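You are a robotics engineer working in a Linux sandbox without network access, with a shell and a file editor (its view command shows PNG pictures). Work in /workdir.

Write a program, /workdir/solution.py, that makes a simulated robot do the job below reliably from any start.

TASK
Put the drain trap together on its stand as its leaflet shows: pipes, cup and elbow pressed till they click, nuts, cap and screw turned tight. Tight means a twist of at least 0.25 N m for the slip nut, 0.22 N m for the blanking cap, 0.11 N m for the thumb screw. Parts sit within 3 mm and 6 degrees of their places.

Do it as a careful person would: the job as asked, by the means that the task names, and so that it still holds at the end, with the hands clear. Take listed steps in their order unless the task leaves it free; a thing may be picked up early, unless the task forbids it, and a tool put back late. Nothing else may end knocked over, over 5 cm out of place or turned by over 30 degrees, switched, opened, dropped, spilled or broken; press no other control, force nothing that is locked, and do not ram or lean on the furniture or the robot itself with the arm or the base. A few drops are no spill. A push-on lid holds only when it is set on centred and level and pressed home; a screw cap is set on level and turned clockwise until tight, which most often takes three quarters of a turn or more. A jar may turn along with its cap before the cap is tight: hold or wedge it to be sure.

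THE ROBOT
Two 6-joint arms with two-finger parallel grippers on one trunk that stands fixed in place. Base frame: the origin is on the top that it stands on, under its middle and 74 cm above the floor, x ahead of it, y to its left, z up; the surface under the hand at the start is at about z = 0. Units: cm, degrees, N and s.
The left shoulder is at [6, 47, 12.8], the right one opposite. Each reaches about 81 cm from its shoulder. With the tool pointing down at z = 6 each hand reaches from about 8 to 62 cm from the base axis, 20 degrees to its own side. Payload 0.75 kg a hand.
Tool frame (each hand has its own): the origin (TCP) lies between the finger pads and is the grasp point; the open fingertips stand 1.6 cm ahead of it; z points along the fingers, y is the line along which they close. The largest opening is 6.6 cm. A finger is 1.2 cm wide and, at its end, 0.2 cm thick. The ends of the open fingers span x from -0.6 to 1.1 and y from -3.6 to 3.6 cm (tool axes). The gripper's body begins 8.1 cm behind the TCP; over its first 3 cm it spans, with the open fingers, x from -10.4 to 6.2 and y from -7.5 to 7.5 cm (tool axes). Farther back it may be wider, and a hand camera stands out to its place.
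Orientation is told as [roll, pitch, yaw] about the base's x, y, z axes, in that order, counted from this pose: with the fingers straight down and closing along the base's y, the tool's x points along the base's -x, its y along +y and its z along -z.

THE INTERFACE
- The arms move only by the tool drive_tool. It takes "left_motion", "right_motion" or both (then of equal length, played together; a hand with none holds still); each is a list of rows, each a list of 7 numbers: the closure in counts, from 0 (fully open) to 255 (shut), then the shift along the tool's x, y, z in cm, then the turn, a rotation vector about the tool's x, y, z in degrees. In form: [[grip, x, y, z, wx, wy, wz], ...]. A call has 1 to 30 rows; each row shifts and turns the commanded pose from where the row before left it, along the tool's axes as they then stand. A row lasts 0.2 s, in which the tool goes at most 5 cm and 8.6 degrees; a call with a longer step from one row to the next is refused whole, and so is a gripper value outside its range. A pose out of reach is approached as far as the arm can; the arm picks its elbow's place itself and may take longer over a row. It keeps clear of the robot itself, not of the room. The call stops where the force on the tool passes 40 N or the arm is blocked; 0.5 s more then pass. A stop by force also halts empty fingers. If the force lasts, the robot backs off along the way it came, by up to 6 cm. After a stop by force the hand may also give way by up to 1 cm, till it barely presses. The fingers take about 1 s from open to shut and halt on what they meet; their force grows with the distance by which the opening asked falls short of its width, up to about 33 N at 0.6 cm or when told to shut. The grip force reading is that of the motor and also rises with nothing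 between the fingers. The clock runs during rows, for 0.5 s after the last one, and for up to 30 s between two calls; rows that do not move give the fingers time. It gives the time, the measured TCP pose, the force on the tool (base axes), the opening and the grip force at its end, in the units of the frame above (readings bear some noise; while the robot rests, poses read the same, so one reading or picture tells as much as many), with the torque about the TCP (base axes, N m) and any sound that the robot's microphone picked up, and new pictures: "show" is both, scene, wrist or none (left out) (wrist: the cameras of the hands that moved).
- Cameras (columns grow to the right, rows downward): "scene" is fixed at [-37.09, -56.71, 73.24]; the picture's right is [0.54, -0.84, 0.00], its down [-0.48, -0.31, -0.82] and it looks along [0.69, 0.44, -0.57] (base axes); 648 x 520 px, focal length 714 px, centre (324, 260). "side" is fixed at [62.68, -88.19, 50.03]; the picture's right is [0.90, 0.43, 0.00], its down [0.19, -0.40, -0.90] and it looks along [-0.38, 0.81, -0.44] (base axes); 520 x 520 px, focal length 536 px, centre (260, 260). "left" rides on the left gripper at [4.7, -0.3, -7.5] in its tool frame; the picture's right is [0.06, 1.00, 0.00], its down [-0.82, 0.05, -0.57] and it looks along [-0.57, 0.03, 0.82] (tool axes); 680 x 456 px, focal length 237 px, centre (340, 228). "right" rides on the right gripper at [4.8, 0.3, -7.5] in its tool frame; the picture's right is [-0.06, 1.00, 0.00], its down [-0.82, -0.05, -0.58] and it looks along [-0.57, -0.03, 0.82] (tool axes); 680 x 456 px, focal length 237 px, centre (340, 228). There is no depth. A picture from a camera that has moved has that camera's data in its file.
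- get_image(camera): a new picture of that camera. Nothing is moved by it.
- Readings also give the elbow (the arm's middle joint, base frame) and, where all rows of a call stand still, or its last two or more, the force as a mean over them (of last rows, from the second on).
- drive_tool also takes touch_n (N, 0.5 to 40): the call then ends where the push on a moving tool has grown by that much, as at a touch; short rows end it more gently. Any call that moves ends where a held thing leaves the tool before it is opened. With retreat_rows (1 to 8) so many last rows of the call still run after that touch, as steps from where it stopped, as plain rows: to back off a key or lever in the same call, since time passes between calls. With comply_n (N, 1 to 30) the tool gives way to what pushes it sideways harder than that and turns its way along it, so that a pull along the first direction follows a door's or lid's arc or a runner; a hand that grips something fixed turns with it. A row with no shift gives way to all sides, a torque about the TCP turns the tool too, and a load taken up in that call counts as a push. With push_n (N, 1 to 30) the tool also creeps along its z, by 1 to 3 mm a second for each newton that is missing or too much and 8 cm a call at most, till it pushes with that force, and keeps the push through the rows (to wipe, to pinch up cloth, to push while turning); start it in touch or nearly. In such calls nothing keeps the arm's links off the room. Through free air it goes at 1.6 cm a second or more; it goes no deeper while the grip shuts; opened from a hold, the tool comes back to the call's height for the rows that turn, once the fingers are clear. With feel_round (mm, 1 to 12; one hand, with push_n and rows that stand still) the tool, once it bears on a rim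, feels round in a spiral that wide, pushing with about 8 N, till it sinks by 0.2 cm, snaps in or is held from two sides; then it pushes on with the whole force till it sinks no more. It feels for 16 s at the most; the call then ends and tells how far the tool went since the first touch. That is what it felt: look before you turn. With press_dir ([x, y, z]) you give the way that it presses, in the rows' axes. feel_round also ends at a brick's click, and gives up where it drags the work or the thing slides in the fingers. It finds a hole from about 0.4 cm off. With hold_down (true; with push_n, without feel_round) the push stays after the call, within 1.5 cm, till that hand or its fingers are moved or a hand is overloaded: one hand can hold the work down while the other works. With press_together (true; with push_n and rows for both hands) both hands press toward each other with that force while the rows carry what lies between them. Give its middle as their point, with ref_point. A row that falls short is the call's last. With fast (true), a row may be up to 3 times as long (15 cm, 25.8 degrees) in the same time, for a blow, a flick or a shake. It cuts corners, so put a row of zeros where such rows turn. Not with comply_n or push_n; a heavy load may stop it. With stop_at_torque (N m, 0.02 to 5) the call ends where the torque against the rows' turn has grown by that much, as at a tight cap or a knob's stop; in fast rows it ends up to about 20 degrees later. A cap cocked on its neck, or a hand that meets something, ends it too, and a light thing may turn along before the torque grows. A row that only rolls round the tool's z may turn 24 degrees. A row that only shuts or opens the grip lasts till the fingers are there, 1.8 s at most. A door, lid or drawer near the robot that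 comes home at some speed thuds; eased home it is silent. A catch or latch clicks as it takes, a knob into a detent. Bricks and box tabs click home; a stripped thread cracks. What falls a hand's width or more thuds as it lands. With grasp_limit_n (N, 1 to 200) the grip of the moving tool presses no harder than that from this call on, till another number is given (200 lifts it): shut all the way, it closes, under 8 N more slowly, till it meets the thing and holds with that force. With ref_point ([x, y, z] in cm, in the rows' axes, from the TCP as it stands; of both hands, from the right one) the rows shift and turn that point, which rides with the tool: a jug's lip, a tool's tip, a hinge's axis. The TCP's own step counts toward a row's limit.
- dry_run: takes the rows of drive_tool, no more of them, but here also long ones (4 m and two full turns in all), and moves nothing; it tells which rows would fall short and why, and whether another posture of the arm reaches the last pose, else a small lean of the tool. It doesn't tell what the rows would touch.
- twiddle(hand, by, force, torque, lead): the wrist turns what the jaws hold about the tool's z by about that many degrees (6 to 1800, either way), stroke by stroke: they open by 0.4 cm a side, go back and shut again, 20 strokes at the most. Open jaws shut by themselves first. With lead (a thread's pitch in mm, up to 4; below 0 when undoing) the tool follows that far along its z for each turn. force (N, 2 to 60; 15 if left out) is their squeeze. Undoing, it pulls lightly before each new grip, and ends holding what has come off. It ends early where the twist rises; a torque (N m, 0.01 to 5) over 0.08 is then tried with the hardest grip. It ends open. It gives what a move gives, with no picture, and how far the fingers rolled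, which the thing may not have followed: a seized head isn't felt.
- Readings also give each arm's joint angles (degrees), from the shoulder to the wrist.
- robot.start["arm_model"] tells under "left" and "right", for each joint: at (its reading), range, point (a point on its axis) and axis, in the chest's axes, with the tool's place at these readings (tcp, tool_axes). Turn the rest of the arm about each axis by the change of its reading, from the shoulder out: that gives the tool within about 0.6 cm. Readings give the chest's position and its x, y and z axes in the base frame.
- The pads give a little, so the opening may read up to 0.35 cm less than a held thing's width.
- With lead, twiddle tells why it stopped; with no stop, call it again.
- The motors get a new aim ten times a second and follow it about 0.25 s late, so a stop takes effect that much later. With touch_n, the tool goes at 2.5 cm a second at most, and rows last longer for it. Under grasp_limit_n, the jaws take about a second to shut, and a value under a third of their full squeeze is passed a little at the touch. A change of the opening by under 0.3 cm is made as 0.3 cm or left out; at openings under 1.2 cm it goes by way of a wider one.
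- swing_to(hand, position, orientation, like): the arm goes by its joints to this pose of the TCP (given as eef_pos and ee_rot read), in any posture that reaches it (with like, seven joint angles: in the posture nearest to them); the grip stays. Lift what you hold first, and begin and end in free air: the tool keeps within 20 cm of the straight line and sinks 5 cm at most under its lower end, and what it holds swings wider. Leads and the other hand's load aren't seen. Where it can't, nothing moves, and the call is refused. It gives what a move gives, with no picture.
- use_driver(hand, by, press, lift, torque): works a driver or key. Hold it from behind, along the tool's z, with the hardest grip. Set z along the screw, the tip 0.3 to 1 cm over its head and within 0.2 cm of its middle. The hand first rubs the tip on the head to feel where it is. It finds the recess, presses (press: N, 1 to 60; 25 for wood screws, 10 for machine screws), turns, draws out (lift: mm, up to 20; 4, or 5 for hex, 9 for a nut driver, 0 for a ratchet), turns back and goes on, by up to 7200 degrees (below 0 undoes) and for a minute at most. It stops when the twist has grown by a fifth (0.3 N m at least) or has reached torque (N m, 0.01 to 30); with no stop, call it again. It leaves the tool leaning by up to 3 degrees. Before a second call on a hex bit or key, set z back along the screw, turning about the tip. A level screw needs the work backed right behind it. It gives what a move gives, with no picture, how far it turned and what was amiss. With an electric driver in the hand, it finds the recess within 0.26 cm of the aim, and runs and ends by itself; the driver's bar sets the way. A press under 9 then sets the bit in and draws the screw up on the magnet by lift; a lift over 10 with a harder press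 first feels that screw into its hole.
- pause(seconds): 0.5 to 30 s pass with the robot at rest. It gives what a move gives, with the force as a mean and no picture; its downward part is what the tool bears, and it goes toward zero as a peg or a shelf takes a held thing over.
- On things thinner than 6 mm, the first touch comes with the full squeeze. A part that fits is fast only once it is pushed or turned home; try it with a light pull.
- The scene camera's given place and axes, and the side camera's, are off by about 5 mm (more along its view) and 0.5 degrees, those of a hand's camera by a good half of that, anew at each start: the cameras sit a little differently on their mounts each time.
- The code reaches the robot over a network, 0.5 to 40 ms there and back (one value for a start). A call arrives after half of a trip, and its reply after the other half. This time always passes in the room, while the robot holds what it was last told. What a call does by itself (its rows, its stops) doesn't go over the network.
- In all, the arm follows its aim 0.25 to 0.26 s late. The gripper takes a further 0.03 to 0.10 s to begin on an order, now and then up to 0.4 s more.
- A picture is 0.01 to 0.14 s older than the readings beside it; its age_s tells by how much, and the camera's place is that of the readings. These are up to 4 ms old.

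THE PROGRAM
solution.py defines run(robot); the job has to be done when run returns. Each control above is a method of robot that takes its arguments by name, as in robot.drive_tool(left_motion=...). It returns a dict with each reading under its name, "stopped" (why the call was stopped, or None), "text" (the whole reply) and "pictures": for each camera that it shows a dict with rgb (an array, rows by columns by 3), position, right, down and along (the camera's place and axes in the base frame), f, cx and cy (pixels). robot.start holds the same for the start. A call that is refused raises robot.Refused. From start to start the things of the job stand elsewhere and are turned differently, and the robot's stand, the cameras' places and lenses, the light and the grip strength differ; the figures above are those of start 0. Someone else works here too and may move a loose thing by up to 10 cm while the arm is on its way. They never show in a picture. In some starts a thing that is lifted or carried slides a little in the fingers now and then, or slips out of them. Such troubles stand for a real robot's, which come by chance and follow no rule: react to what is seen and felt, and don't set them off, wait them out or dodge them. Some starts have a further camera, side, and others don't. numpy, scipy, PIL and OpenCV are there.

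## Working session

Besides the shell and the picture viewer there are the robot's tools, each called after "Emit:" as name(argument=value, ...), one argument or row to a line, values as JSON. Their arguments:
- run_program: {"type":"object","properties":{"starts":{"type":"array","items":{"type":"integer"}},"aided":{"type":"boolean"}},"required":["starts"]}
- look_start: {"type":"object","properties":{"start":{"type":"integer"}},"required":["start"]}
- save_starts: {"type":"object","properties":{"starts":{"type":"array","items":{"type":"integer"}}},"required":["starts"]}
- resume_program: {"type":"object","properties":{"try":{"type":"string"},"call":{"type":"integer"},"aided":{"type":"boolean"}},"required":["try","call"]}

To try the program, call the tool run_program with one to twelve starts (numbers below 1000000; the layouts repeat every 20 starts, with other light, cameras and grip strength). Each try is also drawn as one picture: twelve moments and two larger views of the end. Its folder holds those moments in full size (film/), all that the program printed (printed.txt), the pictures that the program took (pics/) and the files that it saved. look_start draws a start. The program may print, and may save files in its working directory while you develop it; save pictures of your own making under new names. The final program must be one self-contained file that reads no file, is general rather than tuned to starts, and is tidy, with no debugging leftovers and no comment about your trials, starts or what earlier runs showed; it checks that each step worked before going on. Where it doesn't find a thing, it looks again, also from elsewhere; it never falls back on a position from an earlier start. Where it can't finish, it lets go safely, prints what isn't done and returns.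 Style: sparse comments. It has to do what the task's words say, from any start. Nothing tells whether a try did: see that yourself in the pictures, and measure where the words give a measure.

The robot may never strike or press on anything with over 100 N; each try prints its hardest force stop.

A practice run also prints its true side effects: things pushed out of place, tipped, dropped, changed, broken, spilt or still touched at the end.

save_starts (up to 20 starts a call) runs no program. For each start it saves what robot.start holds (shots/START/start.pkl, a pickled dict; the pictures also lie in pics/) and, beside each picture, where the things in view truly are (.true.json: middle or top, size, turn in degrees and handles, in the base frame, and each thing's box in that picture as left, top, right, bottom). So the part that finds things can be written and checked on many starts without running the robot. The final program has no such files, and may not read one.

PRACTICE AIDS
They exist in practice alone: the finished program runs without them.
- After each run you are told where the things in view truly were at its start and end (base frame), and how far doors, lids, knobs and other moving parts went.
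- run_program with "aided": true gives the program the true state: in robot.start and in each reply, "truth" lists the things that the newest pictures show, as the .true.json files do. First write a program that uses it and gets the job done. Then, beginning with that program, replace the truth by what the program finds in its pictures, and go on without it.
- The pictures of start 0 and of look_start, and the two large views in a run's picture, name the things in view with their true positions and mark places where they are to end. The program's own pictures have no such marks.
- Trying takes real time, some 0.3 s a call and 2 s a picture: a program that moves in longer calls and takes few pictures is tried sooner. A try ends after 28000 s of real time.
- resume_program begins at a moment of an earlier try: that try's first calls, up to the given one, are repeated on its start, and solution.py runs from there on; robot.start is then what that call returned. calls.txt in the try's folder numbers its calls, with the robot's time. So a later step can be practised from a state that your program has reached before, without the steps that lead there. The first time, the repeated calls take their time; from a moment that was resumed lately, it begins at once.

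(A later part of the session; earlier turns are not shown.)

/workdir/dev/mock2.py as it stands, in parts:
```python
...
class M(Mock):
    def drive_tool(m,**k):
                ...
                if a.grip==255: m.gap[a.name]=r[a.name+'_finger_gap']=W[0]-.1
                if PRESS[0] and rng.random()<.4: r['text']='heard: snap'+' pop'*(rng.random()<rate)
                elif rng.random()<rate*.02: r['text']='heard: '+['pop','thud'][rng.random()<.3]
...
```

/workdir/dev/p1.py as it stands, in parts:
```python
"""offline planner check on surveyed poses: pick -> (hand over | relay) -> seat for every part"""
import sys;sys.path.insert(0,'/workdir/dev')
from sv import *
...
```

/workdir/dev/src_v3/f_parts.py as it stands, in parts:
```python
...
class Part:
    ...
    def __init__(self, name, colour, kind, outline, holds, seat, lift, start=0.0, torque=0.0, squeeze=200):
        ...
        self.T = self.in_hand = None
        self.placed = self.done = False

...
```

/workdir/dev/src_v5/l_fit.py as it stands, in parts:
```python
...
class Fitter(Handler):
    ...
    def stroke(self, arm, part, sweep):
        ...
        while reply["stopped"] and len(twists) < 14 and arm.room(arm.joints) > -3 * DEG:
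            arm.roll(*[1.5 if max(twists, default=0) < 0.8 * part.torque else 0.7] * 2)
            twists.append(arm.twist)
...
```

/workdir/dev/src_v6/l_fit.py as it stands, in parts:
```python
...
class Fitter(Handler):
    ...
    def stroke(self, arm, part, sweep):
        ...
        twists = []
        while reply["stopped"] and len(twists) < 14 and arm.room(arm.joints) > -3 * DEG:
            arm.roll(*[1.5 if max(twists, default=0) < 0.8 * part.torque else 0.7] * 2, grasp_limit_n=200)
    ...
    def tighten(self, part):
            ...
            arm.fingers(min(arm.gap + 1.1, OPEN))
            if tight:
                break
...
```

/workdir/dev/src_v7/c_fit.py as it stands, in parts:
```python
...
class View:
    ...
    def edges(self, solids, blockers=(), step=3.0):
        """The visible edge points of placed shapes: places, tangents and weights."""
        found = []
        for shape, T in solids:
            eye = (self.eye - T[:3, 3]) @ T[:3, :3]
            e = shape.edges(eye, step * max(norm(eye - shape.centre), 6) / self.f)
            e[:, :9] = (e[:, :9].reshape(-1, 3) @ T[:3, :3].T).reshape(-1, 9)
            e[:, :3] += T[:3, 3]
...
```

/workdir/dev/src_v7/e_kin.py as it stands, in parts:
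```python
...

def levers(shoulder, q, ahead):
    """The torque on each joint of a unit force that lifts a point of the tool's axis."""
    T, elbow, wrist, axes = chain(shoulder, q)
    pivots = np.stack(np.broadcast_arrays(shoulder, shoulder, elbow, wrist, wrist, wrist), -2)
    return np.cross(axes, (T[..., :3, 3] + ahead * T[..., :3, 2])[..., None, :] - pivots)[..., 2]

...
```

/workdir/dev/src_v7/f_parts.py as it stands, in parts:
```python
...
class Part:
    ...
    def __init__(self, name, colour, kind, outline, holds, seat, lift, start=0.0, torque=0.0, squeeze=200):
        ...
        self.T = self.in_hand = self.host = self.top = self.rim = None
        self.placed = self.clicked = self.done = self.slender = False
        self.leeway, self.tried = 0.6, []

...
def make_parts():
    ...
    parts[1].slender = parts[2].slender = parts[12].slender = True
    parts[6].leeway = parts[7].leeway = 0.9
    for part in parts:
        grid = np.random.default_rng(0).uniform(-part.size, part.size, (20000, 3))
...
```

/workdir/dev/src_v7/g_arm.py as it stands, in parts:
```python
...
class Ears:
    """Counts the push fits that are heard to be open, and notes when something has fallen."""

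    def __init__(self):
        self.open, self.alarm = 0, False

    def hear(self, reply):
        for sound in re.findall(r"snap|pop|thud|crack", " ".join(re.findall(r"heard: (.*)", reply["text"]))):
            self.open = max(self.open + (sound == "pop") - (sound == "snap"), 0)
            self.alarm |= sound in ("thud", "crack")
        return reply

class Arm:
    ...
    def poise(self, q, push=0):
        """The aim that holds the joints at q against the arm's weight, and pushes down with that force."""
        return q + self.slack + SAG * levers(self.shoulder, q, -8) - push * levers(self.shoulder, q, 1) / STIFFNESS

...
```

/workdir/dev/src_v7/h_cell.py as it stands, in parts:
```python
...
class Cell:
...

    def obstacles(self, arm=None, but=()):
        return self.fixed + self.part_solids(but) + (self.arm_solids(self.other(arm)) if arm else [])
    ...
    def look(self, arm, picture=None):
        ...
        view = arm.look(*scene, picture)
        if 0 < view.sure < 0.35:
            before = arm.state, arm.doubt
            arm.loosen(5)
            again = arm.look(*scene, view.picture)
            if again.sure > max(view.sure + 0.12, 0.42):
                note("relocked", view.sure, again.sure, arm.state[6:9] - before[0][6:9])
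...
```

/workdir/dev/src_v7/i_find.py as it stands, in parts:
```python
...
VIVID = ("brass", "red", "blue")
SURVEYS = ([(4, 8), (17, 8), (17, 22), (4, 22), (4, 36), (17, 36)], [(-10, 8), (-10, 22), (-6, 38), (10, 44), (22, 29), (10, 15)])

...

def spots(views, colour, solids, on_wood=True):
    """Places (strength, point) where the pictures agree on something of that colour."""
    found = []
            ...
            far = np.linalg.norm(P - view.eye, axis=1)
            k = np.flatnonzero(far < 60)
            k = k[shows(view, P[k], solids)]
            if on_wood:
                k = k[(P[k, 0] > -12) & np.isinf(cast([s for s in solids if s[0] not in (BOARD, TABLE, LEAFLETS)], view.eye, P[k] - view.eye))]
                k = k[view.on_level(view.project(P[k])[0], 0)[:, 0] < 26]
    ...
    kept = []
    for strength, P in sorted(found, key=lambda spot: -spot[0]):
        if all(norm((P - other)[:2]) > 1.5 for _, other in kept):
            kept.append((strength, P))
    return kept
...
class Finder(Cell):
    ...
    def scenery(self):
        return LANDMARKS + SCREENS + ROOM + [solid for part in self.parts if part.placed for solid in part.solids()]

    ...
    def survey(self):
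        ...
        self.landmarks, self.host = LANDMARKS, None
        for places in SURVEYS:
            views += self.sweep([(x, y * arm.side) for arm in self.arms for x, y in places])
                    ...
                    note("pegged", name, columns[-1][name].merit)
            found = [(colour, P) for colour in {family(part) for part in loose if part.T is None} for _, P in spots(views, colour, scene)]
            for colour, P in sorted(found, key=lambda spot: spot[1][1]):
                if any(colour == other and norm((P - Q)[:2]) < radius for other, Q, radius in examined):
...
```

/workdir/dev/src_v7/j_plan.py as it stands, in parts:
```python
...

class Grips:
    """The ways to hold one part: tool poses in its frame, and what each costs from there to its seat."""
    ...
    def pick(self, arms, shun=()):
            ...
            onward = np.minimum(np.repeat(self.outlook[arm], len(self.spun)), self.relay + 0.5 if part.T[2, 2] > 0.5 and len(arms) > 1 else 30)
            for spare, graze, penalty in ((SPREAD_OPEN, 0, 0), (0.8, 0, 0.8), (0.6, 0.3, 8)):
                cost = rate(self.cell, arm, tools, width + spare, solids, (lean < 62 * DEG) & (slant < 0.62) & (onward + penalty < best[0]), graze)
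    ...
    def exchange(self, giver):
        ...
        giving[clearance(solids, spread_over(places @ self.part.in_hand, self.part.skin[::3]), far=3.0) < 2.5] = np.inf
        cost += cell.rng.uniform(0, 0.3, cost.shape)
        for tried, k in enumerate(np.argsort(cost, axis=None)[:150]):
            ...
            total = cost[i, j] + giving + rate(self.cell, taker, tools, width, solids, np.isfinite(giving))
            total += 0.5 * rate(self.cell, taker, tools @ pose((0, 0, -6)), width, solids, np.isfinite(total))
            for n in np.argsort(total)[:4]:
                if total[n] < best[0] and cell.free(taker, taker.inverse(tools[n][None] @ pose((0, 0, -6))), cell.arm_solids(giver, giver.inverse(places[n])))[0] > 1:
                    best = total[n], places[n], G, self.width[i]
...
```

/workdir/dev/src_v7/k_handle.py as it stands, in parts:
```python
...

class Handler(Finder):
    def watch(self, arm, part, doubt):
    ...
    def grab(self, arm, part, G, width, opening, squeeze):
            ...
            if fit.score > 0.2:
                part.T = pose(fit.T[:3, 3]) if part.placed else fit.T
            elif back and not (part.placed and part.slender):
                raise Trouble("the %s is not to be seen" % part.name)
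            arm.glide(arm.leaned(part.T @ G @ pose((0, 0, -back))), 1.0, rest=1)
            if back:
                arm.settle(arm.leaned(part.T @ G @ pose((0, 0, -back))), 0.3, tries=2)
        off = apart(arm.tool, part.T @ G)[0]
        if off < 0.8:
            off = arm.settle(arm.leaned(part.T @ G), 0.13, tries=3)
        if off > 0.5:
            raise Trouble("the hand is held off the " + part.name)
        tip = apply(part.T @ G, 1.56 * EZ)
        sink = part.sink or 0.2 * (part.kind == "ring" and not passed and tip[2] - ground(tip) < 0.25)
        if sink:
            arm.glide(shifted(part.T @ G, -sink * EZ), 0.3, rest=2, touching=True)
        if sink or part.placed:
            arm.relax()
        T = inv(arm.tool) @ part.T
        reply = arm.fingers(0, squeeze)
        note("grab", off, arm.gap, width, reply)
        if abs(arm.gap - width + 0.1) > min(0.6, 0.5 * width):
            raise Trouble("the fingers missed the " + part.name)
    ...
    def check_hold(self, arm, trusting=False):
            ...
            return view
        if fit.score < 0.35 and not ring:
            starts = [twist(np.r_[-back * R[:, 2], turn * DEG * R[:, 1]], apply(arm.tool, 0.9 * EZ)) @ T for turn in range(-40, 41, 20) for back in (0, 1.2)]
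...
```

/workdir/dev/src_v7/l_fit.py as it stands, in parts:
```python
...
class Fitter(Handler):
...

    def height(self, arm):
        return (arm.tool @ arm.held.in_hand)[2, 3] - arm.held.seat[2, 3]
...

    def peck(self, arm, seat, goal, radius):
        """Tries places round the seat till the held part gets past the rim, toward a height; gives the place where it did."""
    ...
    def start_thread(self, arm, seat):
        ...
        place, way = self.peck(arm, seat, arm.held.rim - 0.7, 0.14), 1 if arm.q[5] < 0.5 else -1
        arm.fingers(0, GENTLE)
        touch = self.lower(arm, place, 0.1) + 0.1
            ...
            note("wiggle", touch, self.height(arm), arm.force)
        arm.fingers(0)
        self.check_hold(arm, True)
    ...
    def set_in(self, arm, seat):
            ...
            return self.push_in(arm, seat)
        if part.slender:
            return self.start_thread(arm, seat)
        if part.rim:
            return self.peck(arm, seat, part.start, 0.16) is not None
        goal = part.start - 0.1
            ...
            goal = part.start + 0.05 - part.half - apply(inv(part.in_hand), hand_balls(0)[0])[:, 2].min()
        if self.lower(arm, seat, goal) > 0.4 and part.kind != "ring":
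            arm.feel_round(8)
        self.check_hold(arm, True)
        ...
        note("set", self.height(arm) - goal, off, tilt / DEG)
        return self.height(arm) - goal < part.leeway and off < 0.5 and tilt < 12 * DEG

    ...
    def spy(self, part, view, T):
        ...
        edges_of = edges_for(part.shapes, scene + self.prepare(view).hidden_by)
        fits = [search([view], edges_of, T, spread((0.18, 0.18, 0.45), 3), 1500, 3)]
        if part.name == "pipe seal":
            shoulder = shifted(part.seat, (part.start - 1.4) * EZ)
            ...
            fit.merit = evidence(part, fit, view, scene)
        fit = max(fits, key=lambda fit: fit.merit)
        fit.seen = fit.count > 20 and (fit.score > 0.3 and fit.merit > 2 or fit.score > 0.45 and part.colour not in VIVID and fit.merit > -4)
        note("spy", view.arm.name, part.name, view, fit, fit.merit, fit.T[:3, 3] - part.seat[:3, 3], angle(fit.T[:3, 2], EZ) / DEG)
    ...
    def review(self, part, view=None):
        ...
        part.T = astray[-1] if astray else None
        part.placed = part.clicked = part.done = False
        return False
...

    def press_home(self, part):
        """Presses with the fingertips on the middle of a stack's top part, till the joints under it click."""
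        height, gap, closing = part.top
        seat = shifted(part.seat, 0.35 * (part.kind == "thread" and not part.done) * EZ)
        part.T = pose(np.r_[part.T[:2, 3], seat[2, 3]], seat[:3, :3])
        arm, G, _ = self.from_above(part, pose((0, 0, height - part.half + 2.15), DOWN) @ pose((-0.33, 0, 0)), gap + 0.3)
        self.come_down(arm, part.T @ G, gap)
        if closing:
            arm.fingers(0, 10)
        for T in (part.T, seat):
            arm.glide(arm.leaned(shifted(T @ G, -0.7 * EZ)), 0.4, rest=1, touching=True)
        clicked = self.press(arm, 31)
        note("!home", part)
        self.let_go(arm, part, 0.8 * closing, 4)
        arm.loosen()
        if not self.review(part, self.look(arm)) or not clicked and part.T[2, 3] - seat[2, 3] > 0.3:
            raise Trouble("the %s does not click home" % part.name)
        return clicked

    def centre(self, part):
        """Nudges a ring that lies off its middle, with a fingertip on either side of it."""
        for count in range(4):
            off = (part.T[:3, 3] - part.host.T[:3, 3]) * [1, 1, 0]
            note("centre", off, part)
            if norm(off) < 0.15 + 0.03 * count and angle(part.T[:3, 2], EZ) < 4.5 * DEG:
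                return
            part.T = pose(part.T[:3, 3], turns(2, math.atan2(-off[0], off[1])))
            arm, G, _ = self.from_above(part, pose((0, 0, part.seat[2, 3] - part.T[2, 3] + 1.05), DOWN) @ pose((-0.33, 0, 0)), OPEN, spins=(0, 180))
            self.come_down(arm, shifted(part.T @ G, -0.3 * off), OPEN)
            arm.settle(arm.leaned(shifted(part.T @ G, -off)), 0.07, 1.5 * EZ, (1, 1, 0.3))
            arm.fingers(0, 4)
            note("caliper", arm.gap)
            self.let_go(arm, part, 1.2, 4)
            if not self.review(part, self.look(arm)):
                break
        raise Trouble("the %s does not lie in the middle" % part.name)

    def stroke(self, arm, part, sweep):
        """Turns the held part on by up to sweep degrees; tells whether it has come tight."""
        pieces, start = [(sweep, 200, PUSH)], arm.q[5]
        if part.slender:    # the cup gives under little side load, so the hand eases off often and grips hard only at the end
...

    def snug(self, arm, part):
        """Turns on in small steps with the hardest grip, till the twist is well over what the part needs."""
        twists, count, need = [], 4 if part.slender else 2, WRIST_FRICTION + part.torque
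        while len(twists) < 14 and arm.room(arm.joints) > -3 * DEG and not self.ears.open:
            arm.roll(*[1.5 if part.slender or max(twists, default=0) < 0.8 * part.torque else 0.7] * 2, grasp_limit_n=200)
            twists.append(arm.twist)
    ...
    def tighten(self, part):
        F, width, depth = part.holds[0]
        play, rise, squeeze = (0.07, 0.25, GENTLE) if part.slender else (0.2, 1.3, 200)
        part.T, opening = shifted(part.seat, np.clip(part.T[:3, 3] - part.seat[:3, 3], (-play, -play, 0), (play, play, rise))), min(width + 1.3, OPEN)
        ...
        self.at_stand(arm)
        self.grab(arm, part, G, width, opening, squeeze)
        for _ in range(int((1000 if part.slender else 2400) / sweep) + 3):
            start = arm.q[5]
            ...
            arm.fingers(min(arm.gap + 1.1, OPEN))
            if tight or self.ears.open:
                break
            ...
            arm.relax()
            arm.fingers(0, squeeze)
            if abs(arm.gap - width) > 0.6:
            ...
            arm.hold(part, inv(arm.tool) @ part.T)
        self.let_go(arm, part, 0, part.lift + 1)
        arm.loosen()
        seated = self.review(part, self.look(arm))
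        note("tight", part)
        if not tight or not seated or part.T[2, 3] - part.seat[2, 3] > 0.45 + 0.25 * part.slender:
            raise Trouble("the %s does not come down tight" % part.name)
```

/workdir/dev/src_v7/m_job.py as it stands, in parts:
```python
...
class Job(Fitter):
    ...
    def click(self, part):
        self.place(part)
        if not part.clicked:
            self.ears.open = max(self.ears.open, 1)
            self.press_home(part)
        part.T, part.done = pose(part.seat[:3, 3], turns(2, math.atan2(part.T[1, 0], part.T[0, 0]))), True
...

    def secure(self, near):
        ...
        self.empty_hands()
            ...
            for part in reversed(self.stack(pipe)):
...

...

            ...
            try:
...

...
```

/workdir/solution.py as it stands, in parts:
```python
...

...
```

```bash
cd /workdir; cat dev/ed.py; cat > /tmp/e1.py <<'E'
import sys; sys.path.insert(0,'/workdir/dev')
from ed import *
sub('e','''def levers(shoulder, q, ahead):
    """The torque on each joint of a unit force that lifts a point of the tool's axis."""''','''def levers(shoulder, q, point):
    """The torque on each joint of a unit force that lifts a point of the tool."""''')
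sub('e','(T[..., :3, 3] + ahead * T[..., :3, 2])','(T[..., :3, 3] + T[..., :3, :3] @ point)')
sub('g','''    """Counts the push fits that are heard to be open, and notes when something has fallen."""

    def __init__(self):
        self.open, self.alarm = 0, False

    def hear(self, reply):
        for sound in re.findall(r"snap|pop|thud|crack", " ".join(re.findall(r"heard: (.*)", reply["text"]))):
            self.open = max(self.open + (sound == "pop") - (sound == "snap"), 0)
            self.alarm |= sound in ("thud", "crack")
        return reply''','''    """Counts how often a push fit snaps home or pops open, and notes when something has fallen."""

    def __init__(self):
        self.snaps, self.pops, self.alarm = 0, 0, False

    def hear(self, reply):
        sounds = " ".join(re.findall(r"heard: (.*)", reply["text"]))
        self.snaps += sounds.count("snap")
        self.pops += sounds.count("pop")
        self.alarm |= "thud" in sounds or "crack" in sounds
        return reply''')
sub('g','''        return q + self.slack + SAG * levers(self.shoulder, q, -8) - push * levers(self.shoulder, q, 1) / STIFFNESS''',
'''        load = push * levers(self.shoulder, q + self.state[:6], (0.25, 0, 1.3))
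        return q + self.slack + SAG * levers(self.shoulder, q, -8 * EZ) - load / STIFFNESS''')
sub('h','''        if 0 < view.sure < 0.35:
            before = arm.state, arm.doubt
            arm.loosen(5)''','''        if 0 < view.sure < (0.47 if self.landmarks is STAND else 0.35):
            before = arm.state, arm.doubt
            arm.loosen(6)''')
sub('h','max(view.sure + 0.12, 0.42)','max(view.sure + 0.09, 0.42)')
sub('h','''    def obstacles(self, arm=None, but=()):''','''    def trap_solids(self):
        return SCREENS + MOUTH_SOLIDS + self.part_solids([part for part in self.parts if not part.placed])

    def obstacles(self, arm=None, but=()):''')
# survey
sub('i','''SURVEYS = ([(4, 8), (17, 8), (17, 22), (4, 22), (4, 36), (17, 36)], [(-10, 8), (-10, 22), (-6, 38), (10, 44), (22, 29), (10, 15)])''',
'''SURVEYS = ([(4, 8), (17, 8), (17, 22), (4, 22), (4, 36), (17, 36)], [(-10, 8), (-17, 12), (-10, 22), (-6, 38), (10, 44), (22, 29), (10, 15)],
           [(-4, 4), (4, 4), (0, 12)])
ON_PLATE = [np.array([x, y, 2.5]) for x in (-3.4, 3.4) for y in np.arange(-10.5, 11, 3)] + [np.array([0, y, 2.5]) for y in (-10.5, 4, 11)]''')
sub('i','''def spots(views, colour, solids, on_wood=True):
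    """Places (strength, point) where the pictures agree on something of that colour."""''','''def spots(views, colour, solids, nearest, on_wood):
    """Places, from x = nearest on, where the pictures agree on something of that colour."""''')
sub('i','''k = np.flatnonzero(far < 60)''','''k = np.flatnonzero((far < 60) & (P[:, 0] > nearest))''')
sub('i','''k = k[(P[k, 0] > -12) & np.isinf(''','''k = k[np.isinf(''')
sub('i','''    for strength, P in sorted(found, key=lambda spot: -spot[0]):
        if all(norm((P - other)[:2]) > 1.5 for _, other in kept):
            kept.append((strength, P))''','''    for _, P in sorted(found, key=lambda spot: -spot[0]):
        if all(norm((P - other)[:2]) > 1.5 for other in kept):
            kept.append(P)''')
sub('i','''return LANDMARKS + SCREENS + ROOM + [solid for part''','''return self.fixed + [solid for part''')
sub('i','''        for places in SURVEYS:''','''        for count, places in enumerate(SURVEYS):''')
sub('i','''            found = [(colour, P) for colour in {family(part) for part in loose if part.T is None} for _, P in spots(views, colour, scene)]
''','''            found = []
            for colour in {family(part) for part in loose if part.T is None}:
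                points = spots(views, colour, scene, -22 if count else -12, count < 2 or colour not in VIVID)
                found += [(colour, P) for P in points + (ON_PLATE if count == 2 and colour not in VIVID else [])]
''')
# planning
sub('j','''class Grips:''','''def crowding(cell, tools, worth):
    """What tool poses cost for bringing the hand's body near the trap."""
    cost = np.zeros(len(tools))
    if worth.any():
        free = clearance(cell.trap_solids(), spread_over(tools[worth], BODY_BALLS[:, :3]), BODY_BALLS[:, 3], 5.0)
        cost[worth] = 4 * np.exp(-np.maximum(free, 0) / 1.5)
    return cost


class Grips:''')
sub('j','''((SPREAD_OPEN, 0, 0), (0.8, 0, 0.8), (0.6, 0.3, 8))''','''((SPREAD_OPEN, 0, 0), (0.8, 0, 0.8), (SPREAD_OPEN, 0.3, 7), (0.6, 0.3, 8))''')
sub('j','''        cost += cell.rng.uniform(0, 0.3, cost.shape)''','''        giving += crowding(cell, places, np.isfinite(giving))
        cost += cell.rng.uniform(0, 0.3, cost.shape)''')
sub('j','''width, solids, np.isfinite(total))
''','''width, solids, np.isfinite(total))
            total += crowding(cell, tools, total < best[0])
''')
# grabbing
sub('k','''                part.T = pose(fit.T[:3, 3]) if part.placed else fit.T
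            elif back and not (part.placed and part.slender):
                raise Trouble("the %s is not to be seen" % part.name)
''','''                part.T = pose(fit.T[:3, 3], part.T[:3, :3]) if part.placed else fit.T
            elif back and not (part.placed and part.slender):
                raise Trouble("the %s is not to be seen" % part.name)
            if not part.placed and self.free(arm, arm.inverse(arm.leaned(part.T @ G))[None], self.trap_solids(), opening)[0] < -0.7:
                raise Trouble("the trap is in the way to the " + part.name)
''')
sub('k','''        off = apart(arm.tool, part.T @ G)[0]
        if off < 0.8:
            off = arm.settle(arm.leaned(part.T @ G), 0.13, tries=3)
        if off > 0.5:
            raise Trouble("the hand is held off the " + part.name)
        tip = apply(part.T @ G, 1.56 * EZ)
        sink = part.sink or 0.2 * (part.kind == "ring" and not passed and tip[2] - ground(tip) < 0.25)
        if sink:
            arm.glide(shifted(part.T @ G, -sink * EZ), 0.3, rest=2, touching=True)
        if sink or part.placed:
            arm.relax()
''','''        off, tip = apart(arm.tool, part.T @ G)[0], apply(part.T @ G, 1.56 * EZ)
        flat = part.kind == "ring" and not part.sink and not passed and tip[2] - ground(tip) < 0.55
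        if off < 0.8:
            off = arm.settle(arm.leaned(part.T @ G), 0.13, scale=(1, 1, 0.3 if flat else 1), tries=3)
        if off > 0.5:
            raise Trouble("the hand is held off the " + part.name)
        sink = max(tip[2] - ground(tip), 0) + 0.15 if flat else part.sink
        if sink:
            arm.glide(shifted(part.T @ G, -sink * EZ), 0.3, rest=2, touching=True)
        if sink or part.placed:
            arm.bear(arm.tool, -4 * flat)
''')
sub('k','min(0.6, 0.5 * width)','min(0.4 if part.kind == "ring" else 0.6, 0.5 * width)')
sub('k','''        if fit.score < 0.35 and not ring:''','''        if part in self.parts[1:3] and not trusting:
            flipped = search([view], edges_of, fit.T @ FLIP, spread((0.3, 0.1, 0.3), (1.5, 4, 1.5), R), 800, 3)
            note("flipped", fit.score, flipped.score)
            fit = flipped if flipped.score > max(fit.score + 0.08, 0.4) else fit
        if fit.score < 0.35 and not ring:''')
sub('k','''class Handler(Finder):''','''FLIP = pose(R=DOWN)


class Handler(Finder):''')
# parts
sub('f','self.placed = self.clicked = self.done','self.placed = self.done')
sub('f','''    parts[6].leeway = parts[7].leeway = 0.9
''','')
sub('f','''        self.leeway, self.tried = 0.6, []''','''        self.tried = []''')
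# fitting
sub('l','''    def height(self, arm):''','''    def unlatched(self):
        """How many of the push fits on the trap are not home."""
        return max(sum(part.placed for part in self.parts if part.kind == "push") - self.ears.snaps + self.ears.pops, 0)

    def height(self, arm):''')
s=open('/workdir/src/l_fit.py').read()
a=s.index('    def peck(');b=s.index('        arm.fingers(0, GENTLE)')
s=s[:a]+'''    def peck(self, arm, seat, rim, goal, radius):
        """Tries places round the seat till the held part gets past a rim, toward a height; gives the place where it did."""
        for way in PECKS:
            place = shifted(seat, radius * turns(2, arm.joints[0]) @ way)
            if way.any():
                height = max(self.height(arm), rim) + 0.4
                arm.glide(shifted(arm.tool, 0.5 * EZ), 0.5, rest=1)
                self.hover(arm, place, height)
            if self.lower(arm, place, goal) < 0.55 * (rim - goal):
                return place
        raise Trouble("the %s does not find its way in" % arm.held.name)

    def press(self, arm):
        """Pushes straight down, harder step by step, till no joint is open."""
        start, sunk = arm.tool, 0
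        for force in range(15, 32, 4):
            arm.bear(shifted(start, sunk * EZ), force)
            sunk = min(arm.tool[2, 3] - start[2, 3], 0)
            note("pressed", force, untwist(arm.tool @ inv(start), apply(start, EZ)), arm.force, self.unlatched())
            if not self.unlatched() or sunk < -0.9:
                break
        for share in (1, 0.5, 0):    # easing off from where the hand has got to takes the side load off
            arm.bear(arm.tool, share * force)
            note("eased", untwist(arm.tool @ inv(start), apply(start, EZ)), arm.force, self.unlatched())

    def push_in(self, arm, seat):
        """Presses the held part home, as hard as the fingers can without its sliding in them."""
        part = arm.held
        self.lower(arm, self.peck(arm, seat, part.rim, part.rim - 0.65, 0.2), 0.15)
        part.T, part.placed = seat, True
        self.press(arm)
        arm.loosen()
        return True

    def slip_over(self, arm, seat):
        """Takes the held nut down over the seal, which may hang on the pipe's shoulder, and then over that shoulder."""
        start = arm.held.start
        self.peck(arm, seat, start + 1.3, start + 0.65, 0.25)
        try:
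            self.peck(arm, seat, start + 0.7, start - 0.1, 0.12)
        except Trouble:
            self.lower(arm, seat, start - 0.1)

    def start_thread(self, arm, seat):
        """Sets the tip of the held screw into its hole. Where it stands on the rim, turning it lets it slide in."""
        place, way = self.peck(arm, seat, arm.held.rim, arm.held.rim - 0.7, 0.14), 1 if arm.q[5] < 0.5 else -1
'''+s[b:]
open('/workdir/src/l_fit.py','w').write(s)
sub('l','self.peck(arm, seat, part.start, 0.16)','self.peck(arm, seat, part.rim, part.start, 0.16)')
sub('l','''        if self.lower(arm, seat, goal) > 0.4 and part.kind != "ring":
''','''        if part.name == "slip nut":
            self.slip_over(arm, seat)
        elif self.lower(arm, seat, goal) > 0.4 and part.kind != "ring":
''')
sub('l','self.height(arm) - goal < part.leeway and','self.height(arm) - goal < (0.9 if part.name == "slip nut" else 0.6) and')
sub('l','''        fits = [search([view], edges_of, T, spread((0.18, 0.18, 0.45), 3), 1500, 3)]
''','''        starts = [T, T @ FLIP] if part in self.parts[1:3] and not part.done and self.unlatched() else [T]
        fits = [search([view], edges_of, start, spread((0.18, 0.18, 0.45), (3, 3, 9) if len(part.spins) == 1 else 3), 1500, 3) for start in starts]
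''')
sub('l','''        fit = max(fits, key=lambda fit: fit.merit)
        fit.seen''','''        fit = max(fits, key=lambda fit: fit.merit - 4 * (fit.T[2, 2] < 0))
        fit.seen''')
sub('l','part.placed = part.clicked = part.done = False','part.placed = part.done = False')
s=open('/workdir/src/l_fit.py').read()
a=s.index('    def press_home(');b=s.index('    def centre(')
s=s[:a]+'''    def press_home(self, part):
        """Presses with the fingertips on the middle of a stack's top part, till the joints under it stay clicked.

        Tells whether one of them came open again at the last try."""
        height, gap, closing = part.top
        seat = shifted(part.seat, 0.35 * (part.kind == "thread" and not part.done) * EZ)
        part.T = pose(np.r_[part.T[:2, 3], seat[2, 3]], seat[:3, :3])
        arm, G, _ = self.from_above(part, pose((0, 0, height - part.half + 2.15), DOWN) @ pose((-0.33, 0, 0)), gap + 0.3)
        self.come_down(arm, part.T @ G, gap)
        if closing:
            arm.fingers(0, 10)
        for _ in range(5):
            for T in (part.T, seat):
                arm.glide(arm.leaned(shifted(T @ G, -0.7 * EZ)), 0.4, rest=1, touching=True)
            pops = self.ears.pops
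            self.press(arm)
            if closing or self.ears.pops == pops or not self.unlatched():
                break
            arm.glide(arm.leaned(shifted(part.T @ G, 0.3 * EZ)), 0.4, rest=1)
        note("!home", part)
        self.let_go(arm, part, 0.8 * closing, 4)
        arm.loosen()
        if not self.review(part, self.look(arm)) or self.unlatched() and part.T[2, 3] - seat[2, 3] > 0.35:
            raise Trouble("the %s does not click home" % part.name)
        return self.ears.pops > pops

    def swivel(self, elbow):
        """Turns the elbow on its pipe till its spout points the right way."""
        F, width, depth = elbow.holds[0]
        for _ in range(4):
            R = elbow.T[:3, :3] @ elbow.seat[:3, :3].T
            off = math.atan2(R[1, 0], R[0, 0]) / DEG
            note("swivel", off, elbow)
            if abs(off) < 3.3:
                return
            elbow.T = pose(elbow.seat[:3, 3], turns(2, off * DEG) @ elbow.seat[:3, :3])
            arm, G, _ = self.from_above(elbow, F @ pose((0, 0, depth), DOWN), width + 1.3, spins=(0, 180))
            self.at_stand(arm)
            self.grab(arm, elbow, G, width, width + 1.3, 200)
            arm.bear(arm.tool, PUSH)
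            arm.roll(off + math.copysign(0.5, off), 3)
            arm.relax()
            elbow.T[:3, :3] = elbow.seat[:3, :3]
            self.let_go(arm, elbow, 1.2, 4)
            if not self.review(elbow, self.look(arm)):
                break
        raise Trouble("the elbow does not point the right way")

'''+s[b:]
a=s.index('    def stroke(');b=s.index('    def snug(')
s=s[:a]+'''    def steady(self, cup, driver, T):
        """Holds the cup from the side with the other hand, clear of the driver that is to turn in the pose T."""
        arm, width, cup.T = self.other(driver), cup.holds[0][1], cup.seat.copy()
        G = np.array([pose((0, 0, 2.65 - cup.half), turns(2, a) @ DOWN @ turns(1, tilt * DEG)) @ pose((-0.25, 0, -0.6))
                      for a in cup.spins for tilt in (70, 80, 90)])
        swept = [solid for a in cup.spins[::3] for solid in self.arm_solids(driver, driver.inverse(T @ pose(R=turns(2, a))))]
        solids, cost = self.obstacles(but=[cup]) + swept, np.zeros(len(G))
        for back, gap in ((0, OPEN), (0, width), (5.5, OPEN)):
            cost += rate(self, arm, cup.T @ G @ pose((0, 0, -back)), np.full(len(G), gap), solids, np.isfinite(cost))
        joints = arm.inverse(cup.T @ G)
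        cost += 3 * np.exp(-np.maximum(self.free(arm, joints, swept, OPEN), 0)) + 0.3 * np.abs(joints[:, 3])
        if np.isinf(cost.min()):
            raise Trouble("no hand can hold the " + cup.name)
        note("steady", arm.name, cost.min(), np.isfinite(cost).sum(), (joints[np.argmin(cost)] / DEG).round().tolist())
        arm.loosen()
        self.grab(arm, cup, G[np.argmin(cost)], width, OPEN, 15)
        note("!steady", cup)
        arm.held, cup.T = None, cup.seat.copy()

    def stroke(self, arm, part, sweep):
        """Turns the held part on by up to sweep degrees; tells whether it has come tight."""
        start = arm.q[5]
        arm.bear(arm.tool, PUSH)
        reply = arm.roll(sweep, 12 if self.height(arm) > 0.45 or part.slender else 6, stop_at_torque=0.05 + 0.35 * part.torque)
        note("piece", (arm.q[5] - start) / DEG, self.height(arm), arm.force, arm.twist, self.unlatched())
        note("!stroke", part)
        tight = (reply["stopped"] or arm.twist > 0.8 * part.torque) and self.snug(arm, part)
        arm.relax()
        return tight

'''+s[b:]
open('/workdir/src/l_fit.py','w').write(s)
sub('l',' > -3 * DEG and not self.ears.open:',' > -3 * DEG:')
sub('l',''' else 0.7] * 2, grasp_limit_n=200)''',''' else 0.7] * 2)''')
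sub('l','''        F, width, depth = part.holds[0]
        play, rise, squeeze = (0.07, 0.25, GENTLE) if part.slender else (0.2, 1.3, 200)''','''        """Screws a part down stroke by stroke. The thumb screw would turn the cup along, so the other hand holds that."""
        (F, width, depth), cup = part.holds[0], self.parts[8]
        play, rise = (0.07, 0.25) if part.slender else (0.2, 1.3)''')
sub('l','''        self.grab(arm, part, G, width, opening, squeeze)
        for _ in range(int((1000 if part.slender else 2400) / sweep) + 3):''','''        if part.slender:
            self.steady(cup, arm, arm.leaned(part.T @ G))
        self.grab(arm, part, G, width, opening, 200)
        for _ in range(int((1500 if part.slender else 2400) / sweep) + 3):''')
sub('l','if tight or self.ears.open:','if tight:')
sub('l','arm.fingers(0, squeeze)','arm.fingers(0)')
sub('l','''        self.let_go(arm, part, 0, part.lift + 1)
''','''        self.let_go(arm, part, 0, part.lift + 1)
        if part.slender:
            self.let_go(self.other(arm), cup, 1.5, 6)
''')
# job
sub('m','''        if not part.clicked:
            self.ears.open = max(self.ears.open, 1)
            self.press_home(part)''','''        if self.unlatched():
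            self.press_home(part)''')
s=open('/workdir/src/m_job.py').read()
a=s.index('    def secure(');b=s.index('    def recover(')
s=s[:a]+'''    def secure(self, near):
        """Presses the push fits home again after one was heard to give, first those near the last work."""
        self.empty_hands()
        for pipe in sorted(self.parts[1:3], key=lambda pipe: norm((pipe.seat - near.seat)[:2, 3])):
            for part in reversed(self.stack(pipe)):
                if self.unlatched() and part.placed and part.top:
                    T = part.T
                    if self.review(part):
                        gave = self.press_home(part)
                        part.T = T if part.done else part.T
                        if gave:
                            return
                        break

    def check_over(self):
        """Looks at the finished trap once more; tells whether all is there and home."""
        elbow = self.parts[9]
        self.audit()
        if elbow.placed and self.review(elbow):
            self.swivel(elbow)
        if self.unlatched():
            raise Trouble("a push fit is not clicked home")
        return all(part.finished() for part in self.parts)

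'''+s[b:]
a=s.index('    def work(');b=s.index('    def stand_clear(')
s=s[:a]+'''    def work(self):
        """Always takes the first step that is still open, and tries it again where it fails."""
        failures, failed, part, screw = {part: 0 for part in self.parts}, None, self.parts[0], self.parts[12]
        while True:
            try:
                if failed:
                    self.recover(failures[failed])
                if self.ears.alarm:
                    self.audit()
                if self.unlatched() and screw.done == screw.placed:    # a loose screw cannot be pressed on
                    self.secure(part)
                step, part = next(((step, part) for step, part in self.steps() if not (part.placed if step == self.place else part.done)), (None, part))
                self.empty_hands(but=part)
                if step:
                    step(part)
                    note("step", part)
                elif self.check_over():
                    return
                failed = None
            except (Trouble, self.robot.Refused) as trouble:
                print("Trouble: %s." % trouble)
                failed = part
                note("TROUBLE", str(trouble), failed)
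                failures[failed] += 1
                if failures[failed] > 12:
                    raise Trouble(str(trouble))
                if failures[failed] % 4 == 0 and not failed.placed:
                    failed.T = None

'''+s[b:]
open('/workdir/src/m_job.py','w').write(s)
E
python3 /tmp/e1.py; grep -n "ears.open\|clicked\|leeway" src/*.py; grep -n "def clearance" -A14 src/b_shapes.py; grep -n "def spread(" -A8 src/*.py
```

```text
def sub(f,a,b,n=1):
    f='/workdir/'+(f if '/' in f else [p for p in __import__('glob').glob('/workdir/src/'+f+'_*')][0][9:])
    s=open(f).read();assert a in s,(f,a);open(f,'w').write(s.replace(a,b,n))
src/l_fit.py:239:        """Presses with the fingertips on the middle of a stack's top part, till the joints under it stay clicked.
src/m_job.py:86:            raise Trouble("a push fit is not clicked home")
157:def clearance(solids, P, radii=0.0, far=2.0):
158-    """For sets of balls P (sets, balls, 3), each set's least distance to the placed shapes, up to far."""
159-    flat = P.reshape(-1, 3)
160-    r = np.broadcast_to(radii, P.shape[:-1]).ravel()
161-    best, square, reach = np.full(len(flat), far), np.einsum("ij,ij->i", flat, flat), r + far
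162-    for shape, T in solids:
163-        c = T[:3, :3] @ shape.centre + T[:3, 3]
164-        near = np.flatnonzero(square - 2 * flat @ c + c @ c < (shape.radius + reach) ** 2)
165-        if len(near):
166-            best[near] = np.minimum(best[near], shape.distance((flat[near] - T[:3, 3]) @ T[:3, :3]) - r[near])
167-    return best.reshape(P.shape[:-1]).min(-1)
168-
169-
170-def spread_over(T, X):
171-    """Points X (m, 3) under each of the poses T (n, 4, 4)."""
src/a_geom.py:107:def spread(shift, turn, R=None):
src/a_geom.py-108-    """A pose covariance from deviations (cm and degrees) along the axes R."""
src/a_geom.py-109-    C = np.diag(np.r_[np.ones(3) * shift, np.ones(3) * turn * DEG] ** 2)
src/a_geom.py-110-    if R is not None:
src/a_geom.py-111-        B = np.kron(np.eye(2), R)
src/a_geom.py-112-        C = B @ C @ B.T
src/a_geom.py-113-    return C
```

```bash
cd /workdir; cat > /tmp/e2.py <<'E'
import sys; sys.path.insert(0,'/workdir/dev')
from ed import *
sub('l','''        seat = shifted(part.seat, 0.35 * (part.kind == "thread" and not part.done) * EZ)
        part.T = pose(np.r_[part.T[:2, 3], seat[2, 3]], seat[:3, :3])''','''        part.T = pose(np.r_[part.T[:2, 3], part.seat[2, 3]], part.seat[:3, :3])''')
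sub('l','for T in (part.T, seat):','for T in (part.T, part.seat):')
sub('l','part.T[2, 3] - seat[2, 3] > 0.35','part.T[2, 3] - part.seat[2, 3] > 0.4')
sub('m','''first those near the last work."""
        self.empty_hands()
''','''first those near the last work."""
''')
sub('m','''                if self.unlatched() and screw.done == screw.placed:    # a loose screw cannot be pressed on''','''                if self.unlatched() and screw.done == screw.placed and not any(arm.held for arm in self.arms):    # a loose screw takes no push''')
E
python3 /tmp/e2.py
cat > dev/x11.py <<'E'

CAP[0]=1330
def variant(self,arm,v):
    start,sunk=arm.tool,0;s0=self.ears.snaps
    for force in (range(11,32,2) if v==4 else range(15,32,4)):
        arm.bear(shifted(start,sunk*EZ),force);sunk=min(arm.tool[2,3]-start[2,3],0)
        if not self.unlatched(): break
    d=untwist(arm.tool@inv(start),apply(start,EZ));F=arm.force.copy();u=[self.unlatched()]
    if v==3: force=min(force+8,33);arm.bear(shifted(start,sunk*EZ),force);u.append(self.unlatched())
    if v==0: arm.bear(shifted(start,sunk*EZ),0);u.append(self.unlatched())
    elif v==2: arm.send(arm.rows(arm.poise(arm.inverse(shifted(arm.tool,1.2*EZ))-arm.state[:6])[None]));u.append(self.unlatched())
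    else:
        for share in (1,.5,0): arm.bear(arm.tool,share*force);u.append(self.unlatched())
    return force,d,F,u,self.ears.snaps-s0
class Exp(Job):
    def steps(self):
        p=self.parts
        return [(self.click,p[1])]+[(self.place,p[4]),(self.place,p[6]),(self.screw_on,p[6])]*(START%2==0)+[(self.click,p[8]),(self.lay_true,p[10]),(self.place,p[11]),(self.screw_on,p[12]),(self.place,p[13])]
    def check_over(self):
        self.audit()
        if self.unlatched(): raise Trouble('open')
        return all(p.finished() for s,p in self.steps())
    def press(self,arm):
        if arm.held is self.parts[8] and START%4<2: return
        Job.press(self,arm)
    tried=False
    def click(self,part):
        Job.click(self,part)
        if part is self.parts[8] and not self.tried: self.tried=True;self.trial(part)
    def trial(self,part):
        arm,G,_=self.from_above(part,pose((0,0,2.7-part.half+2.15),DOWN)@pose((-.33,0,0)),.8)
        self.come_down(arm,part.T@G,.5);k=START;j=START;end=max(self.robot.t+110,690);why='first'
        while self.robot.t<end or self.unlatched() and self.robot.t<end+40:
            self.look(arm);arm.settle(arm.leaned(part.T@G),.08,1.5*EZ,(1,1,.3))
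            z=[t['centre'][2] for t in self.robot.truth or [] if t['name']==part.name]
            for _ in 1,2: arm.glide(arm.leaned(shifted(part.T@G,-.7*EZ)),.4,rest=1,touching=True)
            if not self.unlatched():
                j+=1;start=arm.tool;q=arm.q.copy();a=arm.joints[0]+j%4*math.pi/2;way=np.array([math.cos(a),math.sin(a),0])
                J=jacobian(arm.state[6:9],arm.joints)[:3]
                for f in np.arange(1,9)*.7:
                    arm.send(arm.rows((arm.poise(q,5)+f*(way@J)/STIFFNESS*[1,0,0,1,1,0])[None])+[[arm.grip]+[0]*6])
                    if self.unlatched() or norm((apply(arm.tool,1.5*EZ)-apply(start,1.5*EZ))[:2])>.7: break
                note('POPTEST',j%4,f,self.unlatched(),untwist(arm.tool@inv(start),apply(start,EZ)));arm.bear(start,0);why='pushed'
                arm.glide(arm.leaned(part.T@G),.4,rest=1)
            else:
                k+=1;r=variant(self,arm,k%5);arm.glide(arm.leaned(part.T@G),.4,rest=1)
                note('VARIANT',k%5,why,z,*r,'end',self.unlatched());why='again'
        self.let_go(arm,part,0,4)
@guarded
def run(robot):
    job=begin(robot,Exp,None)
    try:
        job.find_stand();job.work()
    except Trouble as t: print('STOPPED',t);note('STOPPED',str(t))
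    job.stand_clear();note('END t',job.robot.t)
    if job.robot.truth: job.robot.get_image(camera='scene');[tell(job,p,'END') for p in job.parts if p.placed]
E
python3 - <<'E'
s=open('/workdir/dev/mock2.py').read()
s=s.replace("if PRESS[0] and rng.random()<.4: r['text']='heard: snap'+' pop'*(rng.random()<rate)","if PRESS[0] and job.unlatched() and rng.random()<.4: r['text']='heard: snap'+' pop'*(rng.random()<rate)")
s=s.replace("m=M(s);","if 'variant' in g:\n    va=g['variant']\n    def vv(*a):\n        PRESS[0]=1;r=va(*a);PRESS[0]=0;return r\n    g['variant']=vv\nm=M(s);")
open('/workdir/dev/mock2.py','w').write(s)
E
dev/mk.sh x10; cd dev; (timeout 500 python3 mock2.py 7 | tail -5; grep -E "steady|swivel|END t" /tmp/mock7/log.txt | cut -c1-150) & (timeout 500 python3 mock2.py 4 0.3| tail -12; grep -E "steady|swivel|END t" /tmp/mock4/log.txt| cut -c1-150); wait
```

```text
calls 431
#527 steady left 1.36 9 [-44.0, 39.0, 78.0, -96.0, 78.0, -62.0]
#534 TRUE !steady waste cup believed [-0.    1.07 18.07] 
#587 TRUE swivel 0 outlet elbow believed [ 0.   -7.46 16.25] 
#592 END t 0
Trouble: no free way for the left arm.
Trouble: no free way for the left arm.
Trouble: no free way for the left arm.
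Trouble: no free way for the left arm.
Trouble: no free way for the left arm.
Trouble: no free way for the left arm.
Trouble: no free way for the left arm.
Trouble: no free way for the left arm.
Trouble: no free way for the left arm.
STOPPED no free way for the left arm
While standing clear: no free way for the left arm.
calls 311
#399 END t 0
```

```bash
cd /workdir; grep -n -m3 -B14 "no free way" /tmp/mock4/log.txt | cut -c1-170 | head -30
```

```text
490-#342 down 7.11 [-0.    0.    7.11] [0 0 0]
491-   #343 t0 drive_tool : 
492-#343 down 6.42 [-0.    0.    6.42] [0 0 0]
493-   #344 t0 drive_tool : 
494-#344 down 5.73 [-0.    0.    5.73] [0 0 0]
495-   #345 t0 drive_tool : 
496-#345 down 5.04 [-0.    0.    5.04] [0 0 0]
497-   #346 t0 drive_tool : the held thing left the tool
498-#346 TRUE TROUBLE the slip nut has slipped out of the fingers slip nut unknown 
499-   #347 t0 drive_tool : 
500-   #348 t0 drive_tool : 
501-   #349 t0 drive_tool : 
502-   #350 t0 drive_tool : 
503-   #351 t0 swing_to : 
504:#351 TRUE TROUBLE no free way for the left arm slip nut believed [-5.7  34.52  1.84] 
505-   #352 t0 drive_tool : 
506-   #353 t0 drive_tool : 
507-   #354 t0 drive_tool : 
508-   #355 t0 drive_tool : 
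509:#355 TRUE TROUBLE no free way for the left arm slip nut believed [-5.7  34.52  1.84] 
510-   #356 t0 drive_tool : 
511-   #357 t0 drive_tool : 
512-   #358 t0 drive_tool : 
513-   #359 t0 drive_tool : 
514:#359 TRUE TROUBLE no free way for the left arm slip nut believed [-5.7  34.52  1.84] 
```

```bash
cd /workdir/dev; cat > /tmp/dbg.py <<'E'
s=open('/workdir/dev/mock2.py').read()
s=s.replace("m=M(s);","""ro=g['Cell'].route
def route(self,arm,goal,solids,margin=1.5):
    try: return ro(self,arm,goal,solids,margin)
    except g['Trouble']:
        print('start',arm.tool[:3,3],arm.tool[:3,2],np.degrees(arm.joints),self.free(arm,arm.joints[None],solids),'gap',arm.gap,arm.grip,'goal',arm.forward(goal)[:3,3],np.degrees(goal),self.free(arm,goal[None],solids),self.other(arm).tool[:3,3]);sys.exit()
g['Cell'].route=route
m=M(s);""")
exec(s)
E
cp /tmp/dbg.py dbg.py; timeout 500 python3 dbg.py 4 0.3 | tail -3
```

```text
Trouble: the blanking cap does not lie as it did.
Trouble: the slip nut has slipped out of the fingers.
start [-0.    1.47 16.02] [ 0.   -0.26 -0.97] [ -59.21   37.3    48.22   -7.73   81.5  -148.9 ] [1.26] gap 6.6 0.0 goal [-5.22 34.92  8.22] [-33.62  -7.47 127.8   -7.25  60.49  47.16] [2.] [ -0.77 -32.41  25.85]
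```

```bash
cd /workdir; rm dev/dbg.py; cat > /tmp/e3.py <<'E'
import sys; sys.path.insert(0,'/workdir/dev')
from ed import *
sub('h','''    def route(self, arm, goal, solids, margin=1.5):
        """Joint angles to go by, so that the arm gets to the goal clear of everything."""
        start = arm.joints
        ends = [(arm.forward(j), min(margin, float(self.free(arm, j[None], solids)[0]) - 0.15)) for j in (start, goal)]''',
'''    def route(self, arm, goal, solids, lane=1):
        """Joint angles to go by, so that the arm gets to the goal clear of everything; at the ends it may be narrow for a lane's length."""
        start, margin = arm.joints, 1.5
        ends = [(arm.forward(j), min(margin, float(self.free(arm, j[None], solids)[0]) - 0.1 - 0.05 * lane)) for j in (start, goal)]''')
sub('h','np.maximum(way - 1, 0))','np.maximum(way - lane, 0))')
sub('h','''        raise Trouble("no free way''','''        if lane == 1:
            return self.route(arm, goal, solids, 6)
        raise Trouble("no free way''')
E
python3 /tmp/e3.py
cat > dev/steady_test.py <<'E'
"""holder plan for every stand position"""
import sys,os,numpy as np,time
from mock import Mock
os.chdir('/tmp');g={};exec(compile(open('/workdir/solution.py').read(),'s','exec'),g);globals().update(g)
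g['note']=lambda *a:print(*[x for x in a if not isinstance(x,Part)])
for sx,sy in((32.3,-5.5),(27.3,-5.5),(32.3,-.5),(32.3,4.5),(33.5,-.5),(27.3,4.5),(37.3,-5.5)):
    job=Job(Mock(7));base=pose((-sx,-sy,0));feet=[rod(a.shoulder*[1,1,0],a.shoulder*[1,1,.2],11) for a in job.arms]
    job.fixed=job.fixed+place([rod((0,0,0),(0,0,12),7),rod((0,0,6),(-22,0,60),4)]+feet,base)
    for a in job.arms: a.state[6:9]=apply(base,a.shoulder)
    for p in job.parts[:13]: p.T,p.placed,p.done=p.seat.copy(),True,True
    part=job.parts[12];F,w,d=part.holds[0]
    arm,G,sweep=job.from_above(part,F@pose((0,0,d+.35),DOWN),w+1.3,True)
    print(sx,sy,arm.name,sweep,'lean %.1f'%(angle(arm.leaned(part.T@G)[:3,2],-EZ)/DEG))
    def grab(h,cup,G,*o):
        j=h.inverse(cup.T@G);T,e,w,_=chain(h.state[6:9],j);print('   z',T[:3,2],'elbow',e,'wrist',w,'free',job.free(h,j[None],job.obstacles(but=[cup]),5.34))
    job.grab=grab
    try: job.steady(job.parts[8],arm,arm.leaned(part.T@G))
    except Trouble as t: print(t)
E
dev/mk.sh x10; cd dev; python3 steady_test.py & (timeout 500 python3 mock2.py 4 0.3| tail -12; grep -E "steady|swivel|END t" /tmp/mock4/log.txt| cut -c1-150); wait
```

```text
32.3 -5.5 right 255 lean 0.0
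steady left 1.9133928723099318 9 [-43.0, 38.0, 80.0, -96.0, 79.0, -61.0]
   z [-0.5  -0.87 -0.  ] elbow [-9.14 36.74 32.62] wrist [10.29 18.89 18.35] free [0.18]
!steady
27.3 -5.5 right 255 lean 0.0
steady left 1.9177632917120242 13 [-46.0, 42.0, 74.0, -90.0, 89.0, -64.0]
   z [-0.71 -0.71  0.  ] elbow [-4.32 35.03 31.29] wrist [14.55 15.62 18.35] free [0.18]
!steady
32.3 -0.5 left 255 lean 5.0
no hand can hold the waste cup
32.3 4.5 left 255 lean 0.0
no hand can hold the waste cup
33.5 -0.5 left 255 lean 6.5
no hand can hold the waste cup
27.3 4.5 left 255 lean 0.0
no hand can hold the waste cup
37.3 -5.5 right 255 lean 3.5
steady left 1.8850673695544344 10 [-39.0, 46.0, 66.0, -93.0, 82.0, -68.0]
   z [-0.5  -0.87 -0.  ] elbow [-11.37  36.4   29.5 ] wrist [10.29 18.89 18.35] free [0.18]
!steady
Trouble: the short pipe has slipped out of the fingers.
Trouble: the blanking cap has slipped out of the fingers.
Trouble: the blanking cap does not lie as it did.
Trouble: the slip nut has slipped out of the fingers.
Trouble: the slip nut has slipped out of the fingers.
Trouble: the waste gasket does not lie as it did.
Trouble: the waste flange has slipped out of the fingers.
Trouble: the waste flange has slipped out of the fingers.
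Trouble: the thumb screw has slipped out of the fingers.
Trouble: the strainer dome has slipped out of the fingers.
calls 764
#888 steady left 1.35 12 [-42.0, 39.0, 79.0, -96.0, 80.0, -61.0]
#895 TRUE !steady waste cup believed [-0.    1.07 18.07] 
#1026 TRUE swivel 0 outlet elbow believed [ 0.   -7.46 16.25] 
#1031 END t 0
```

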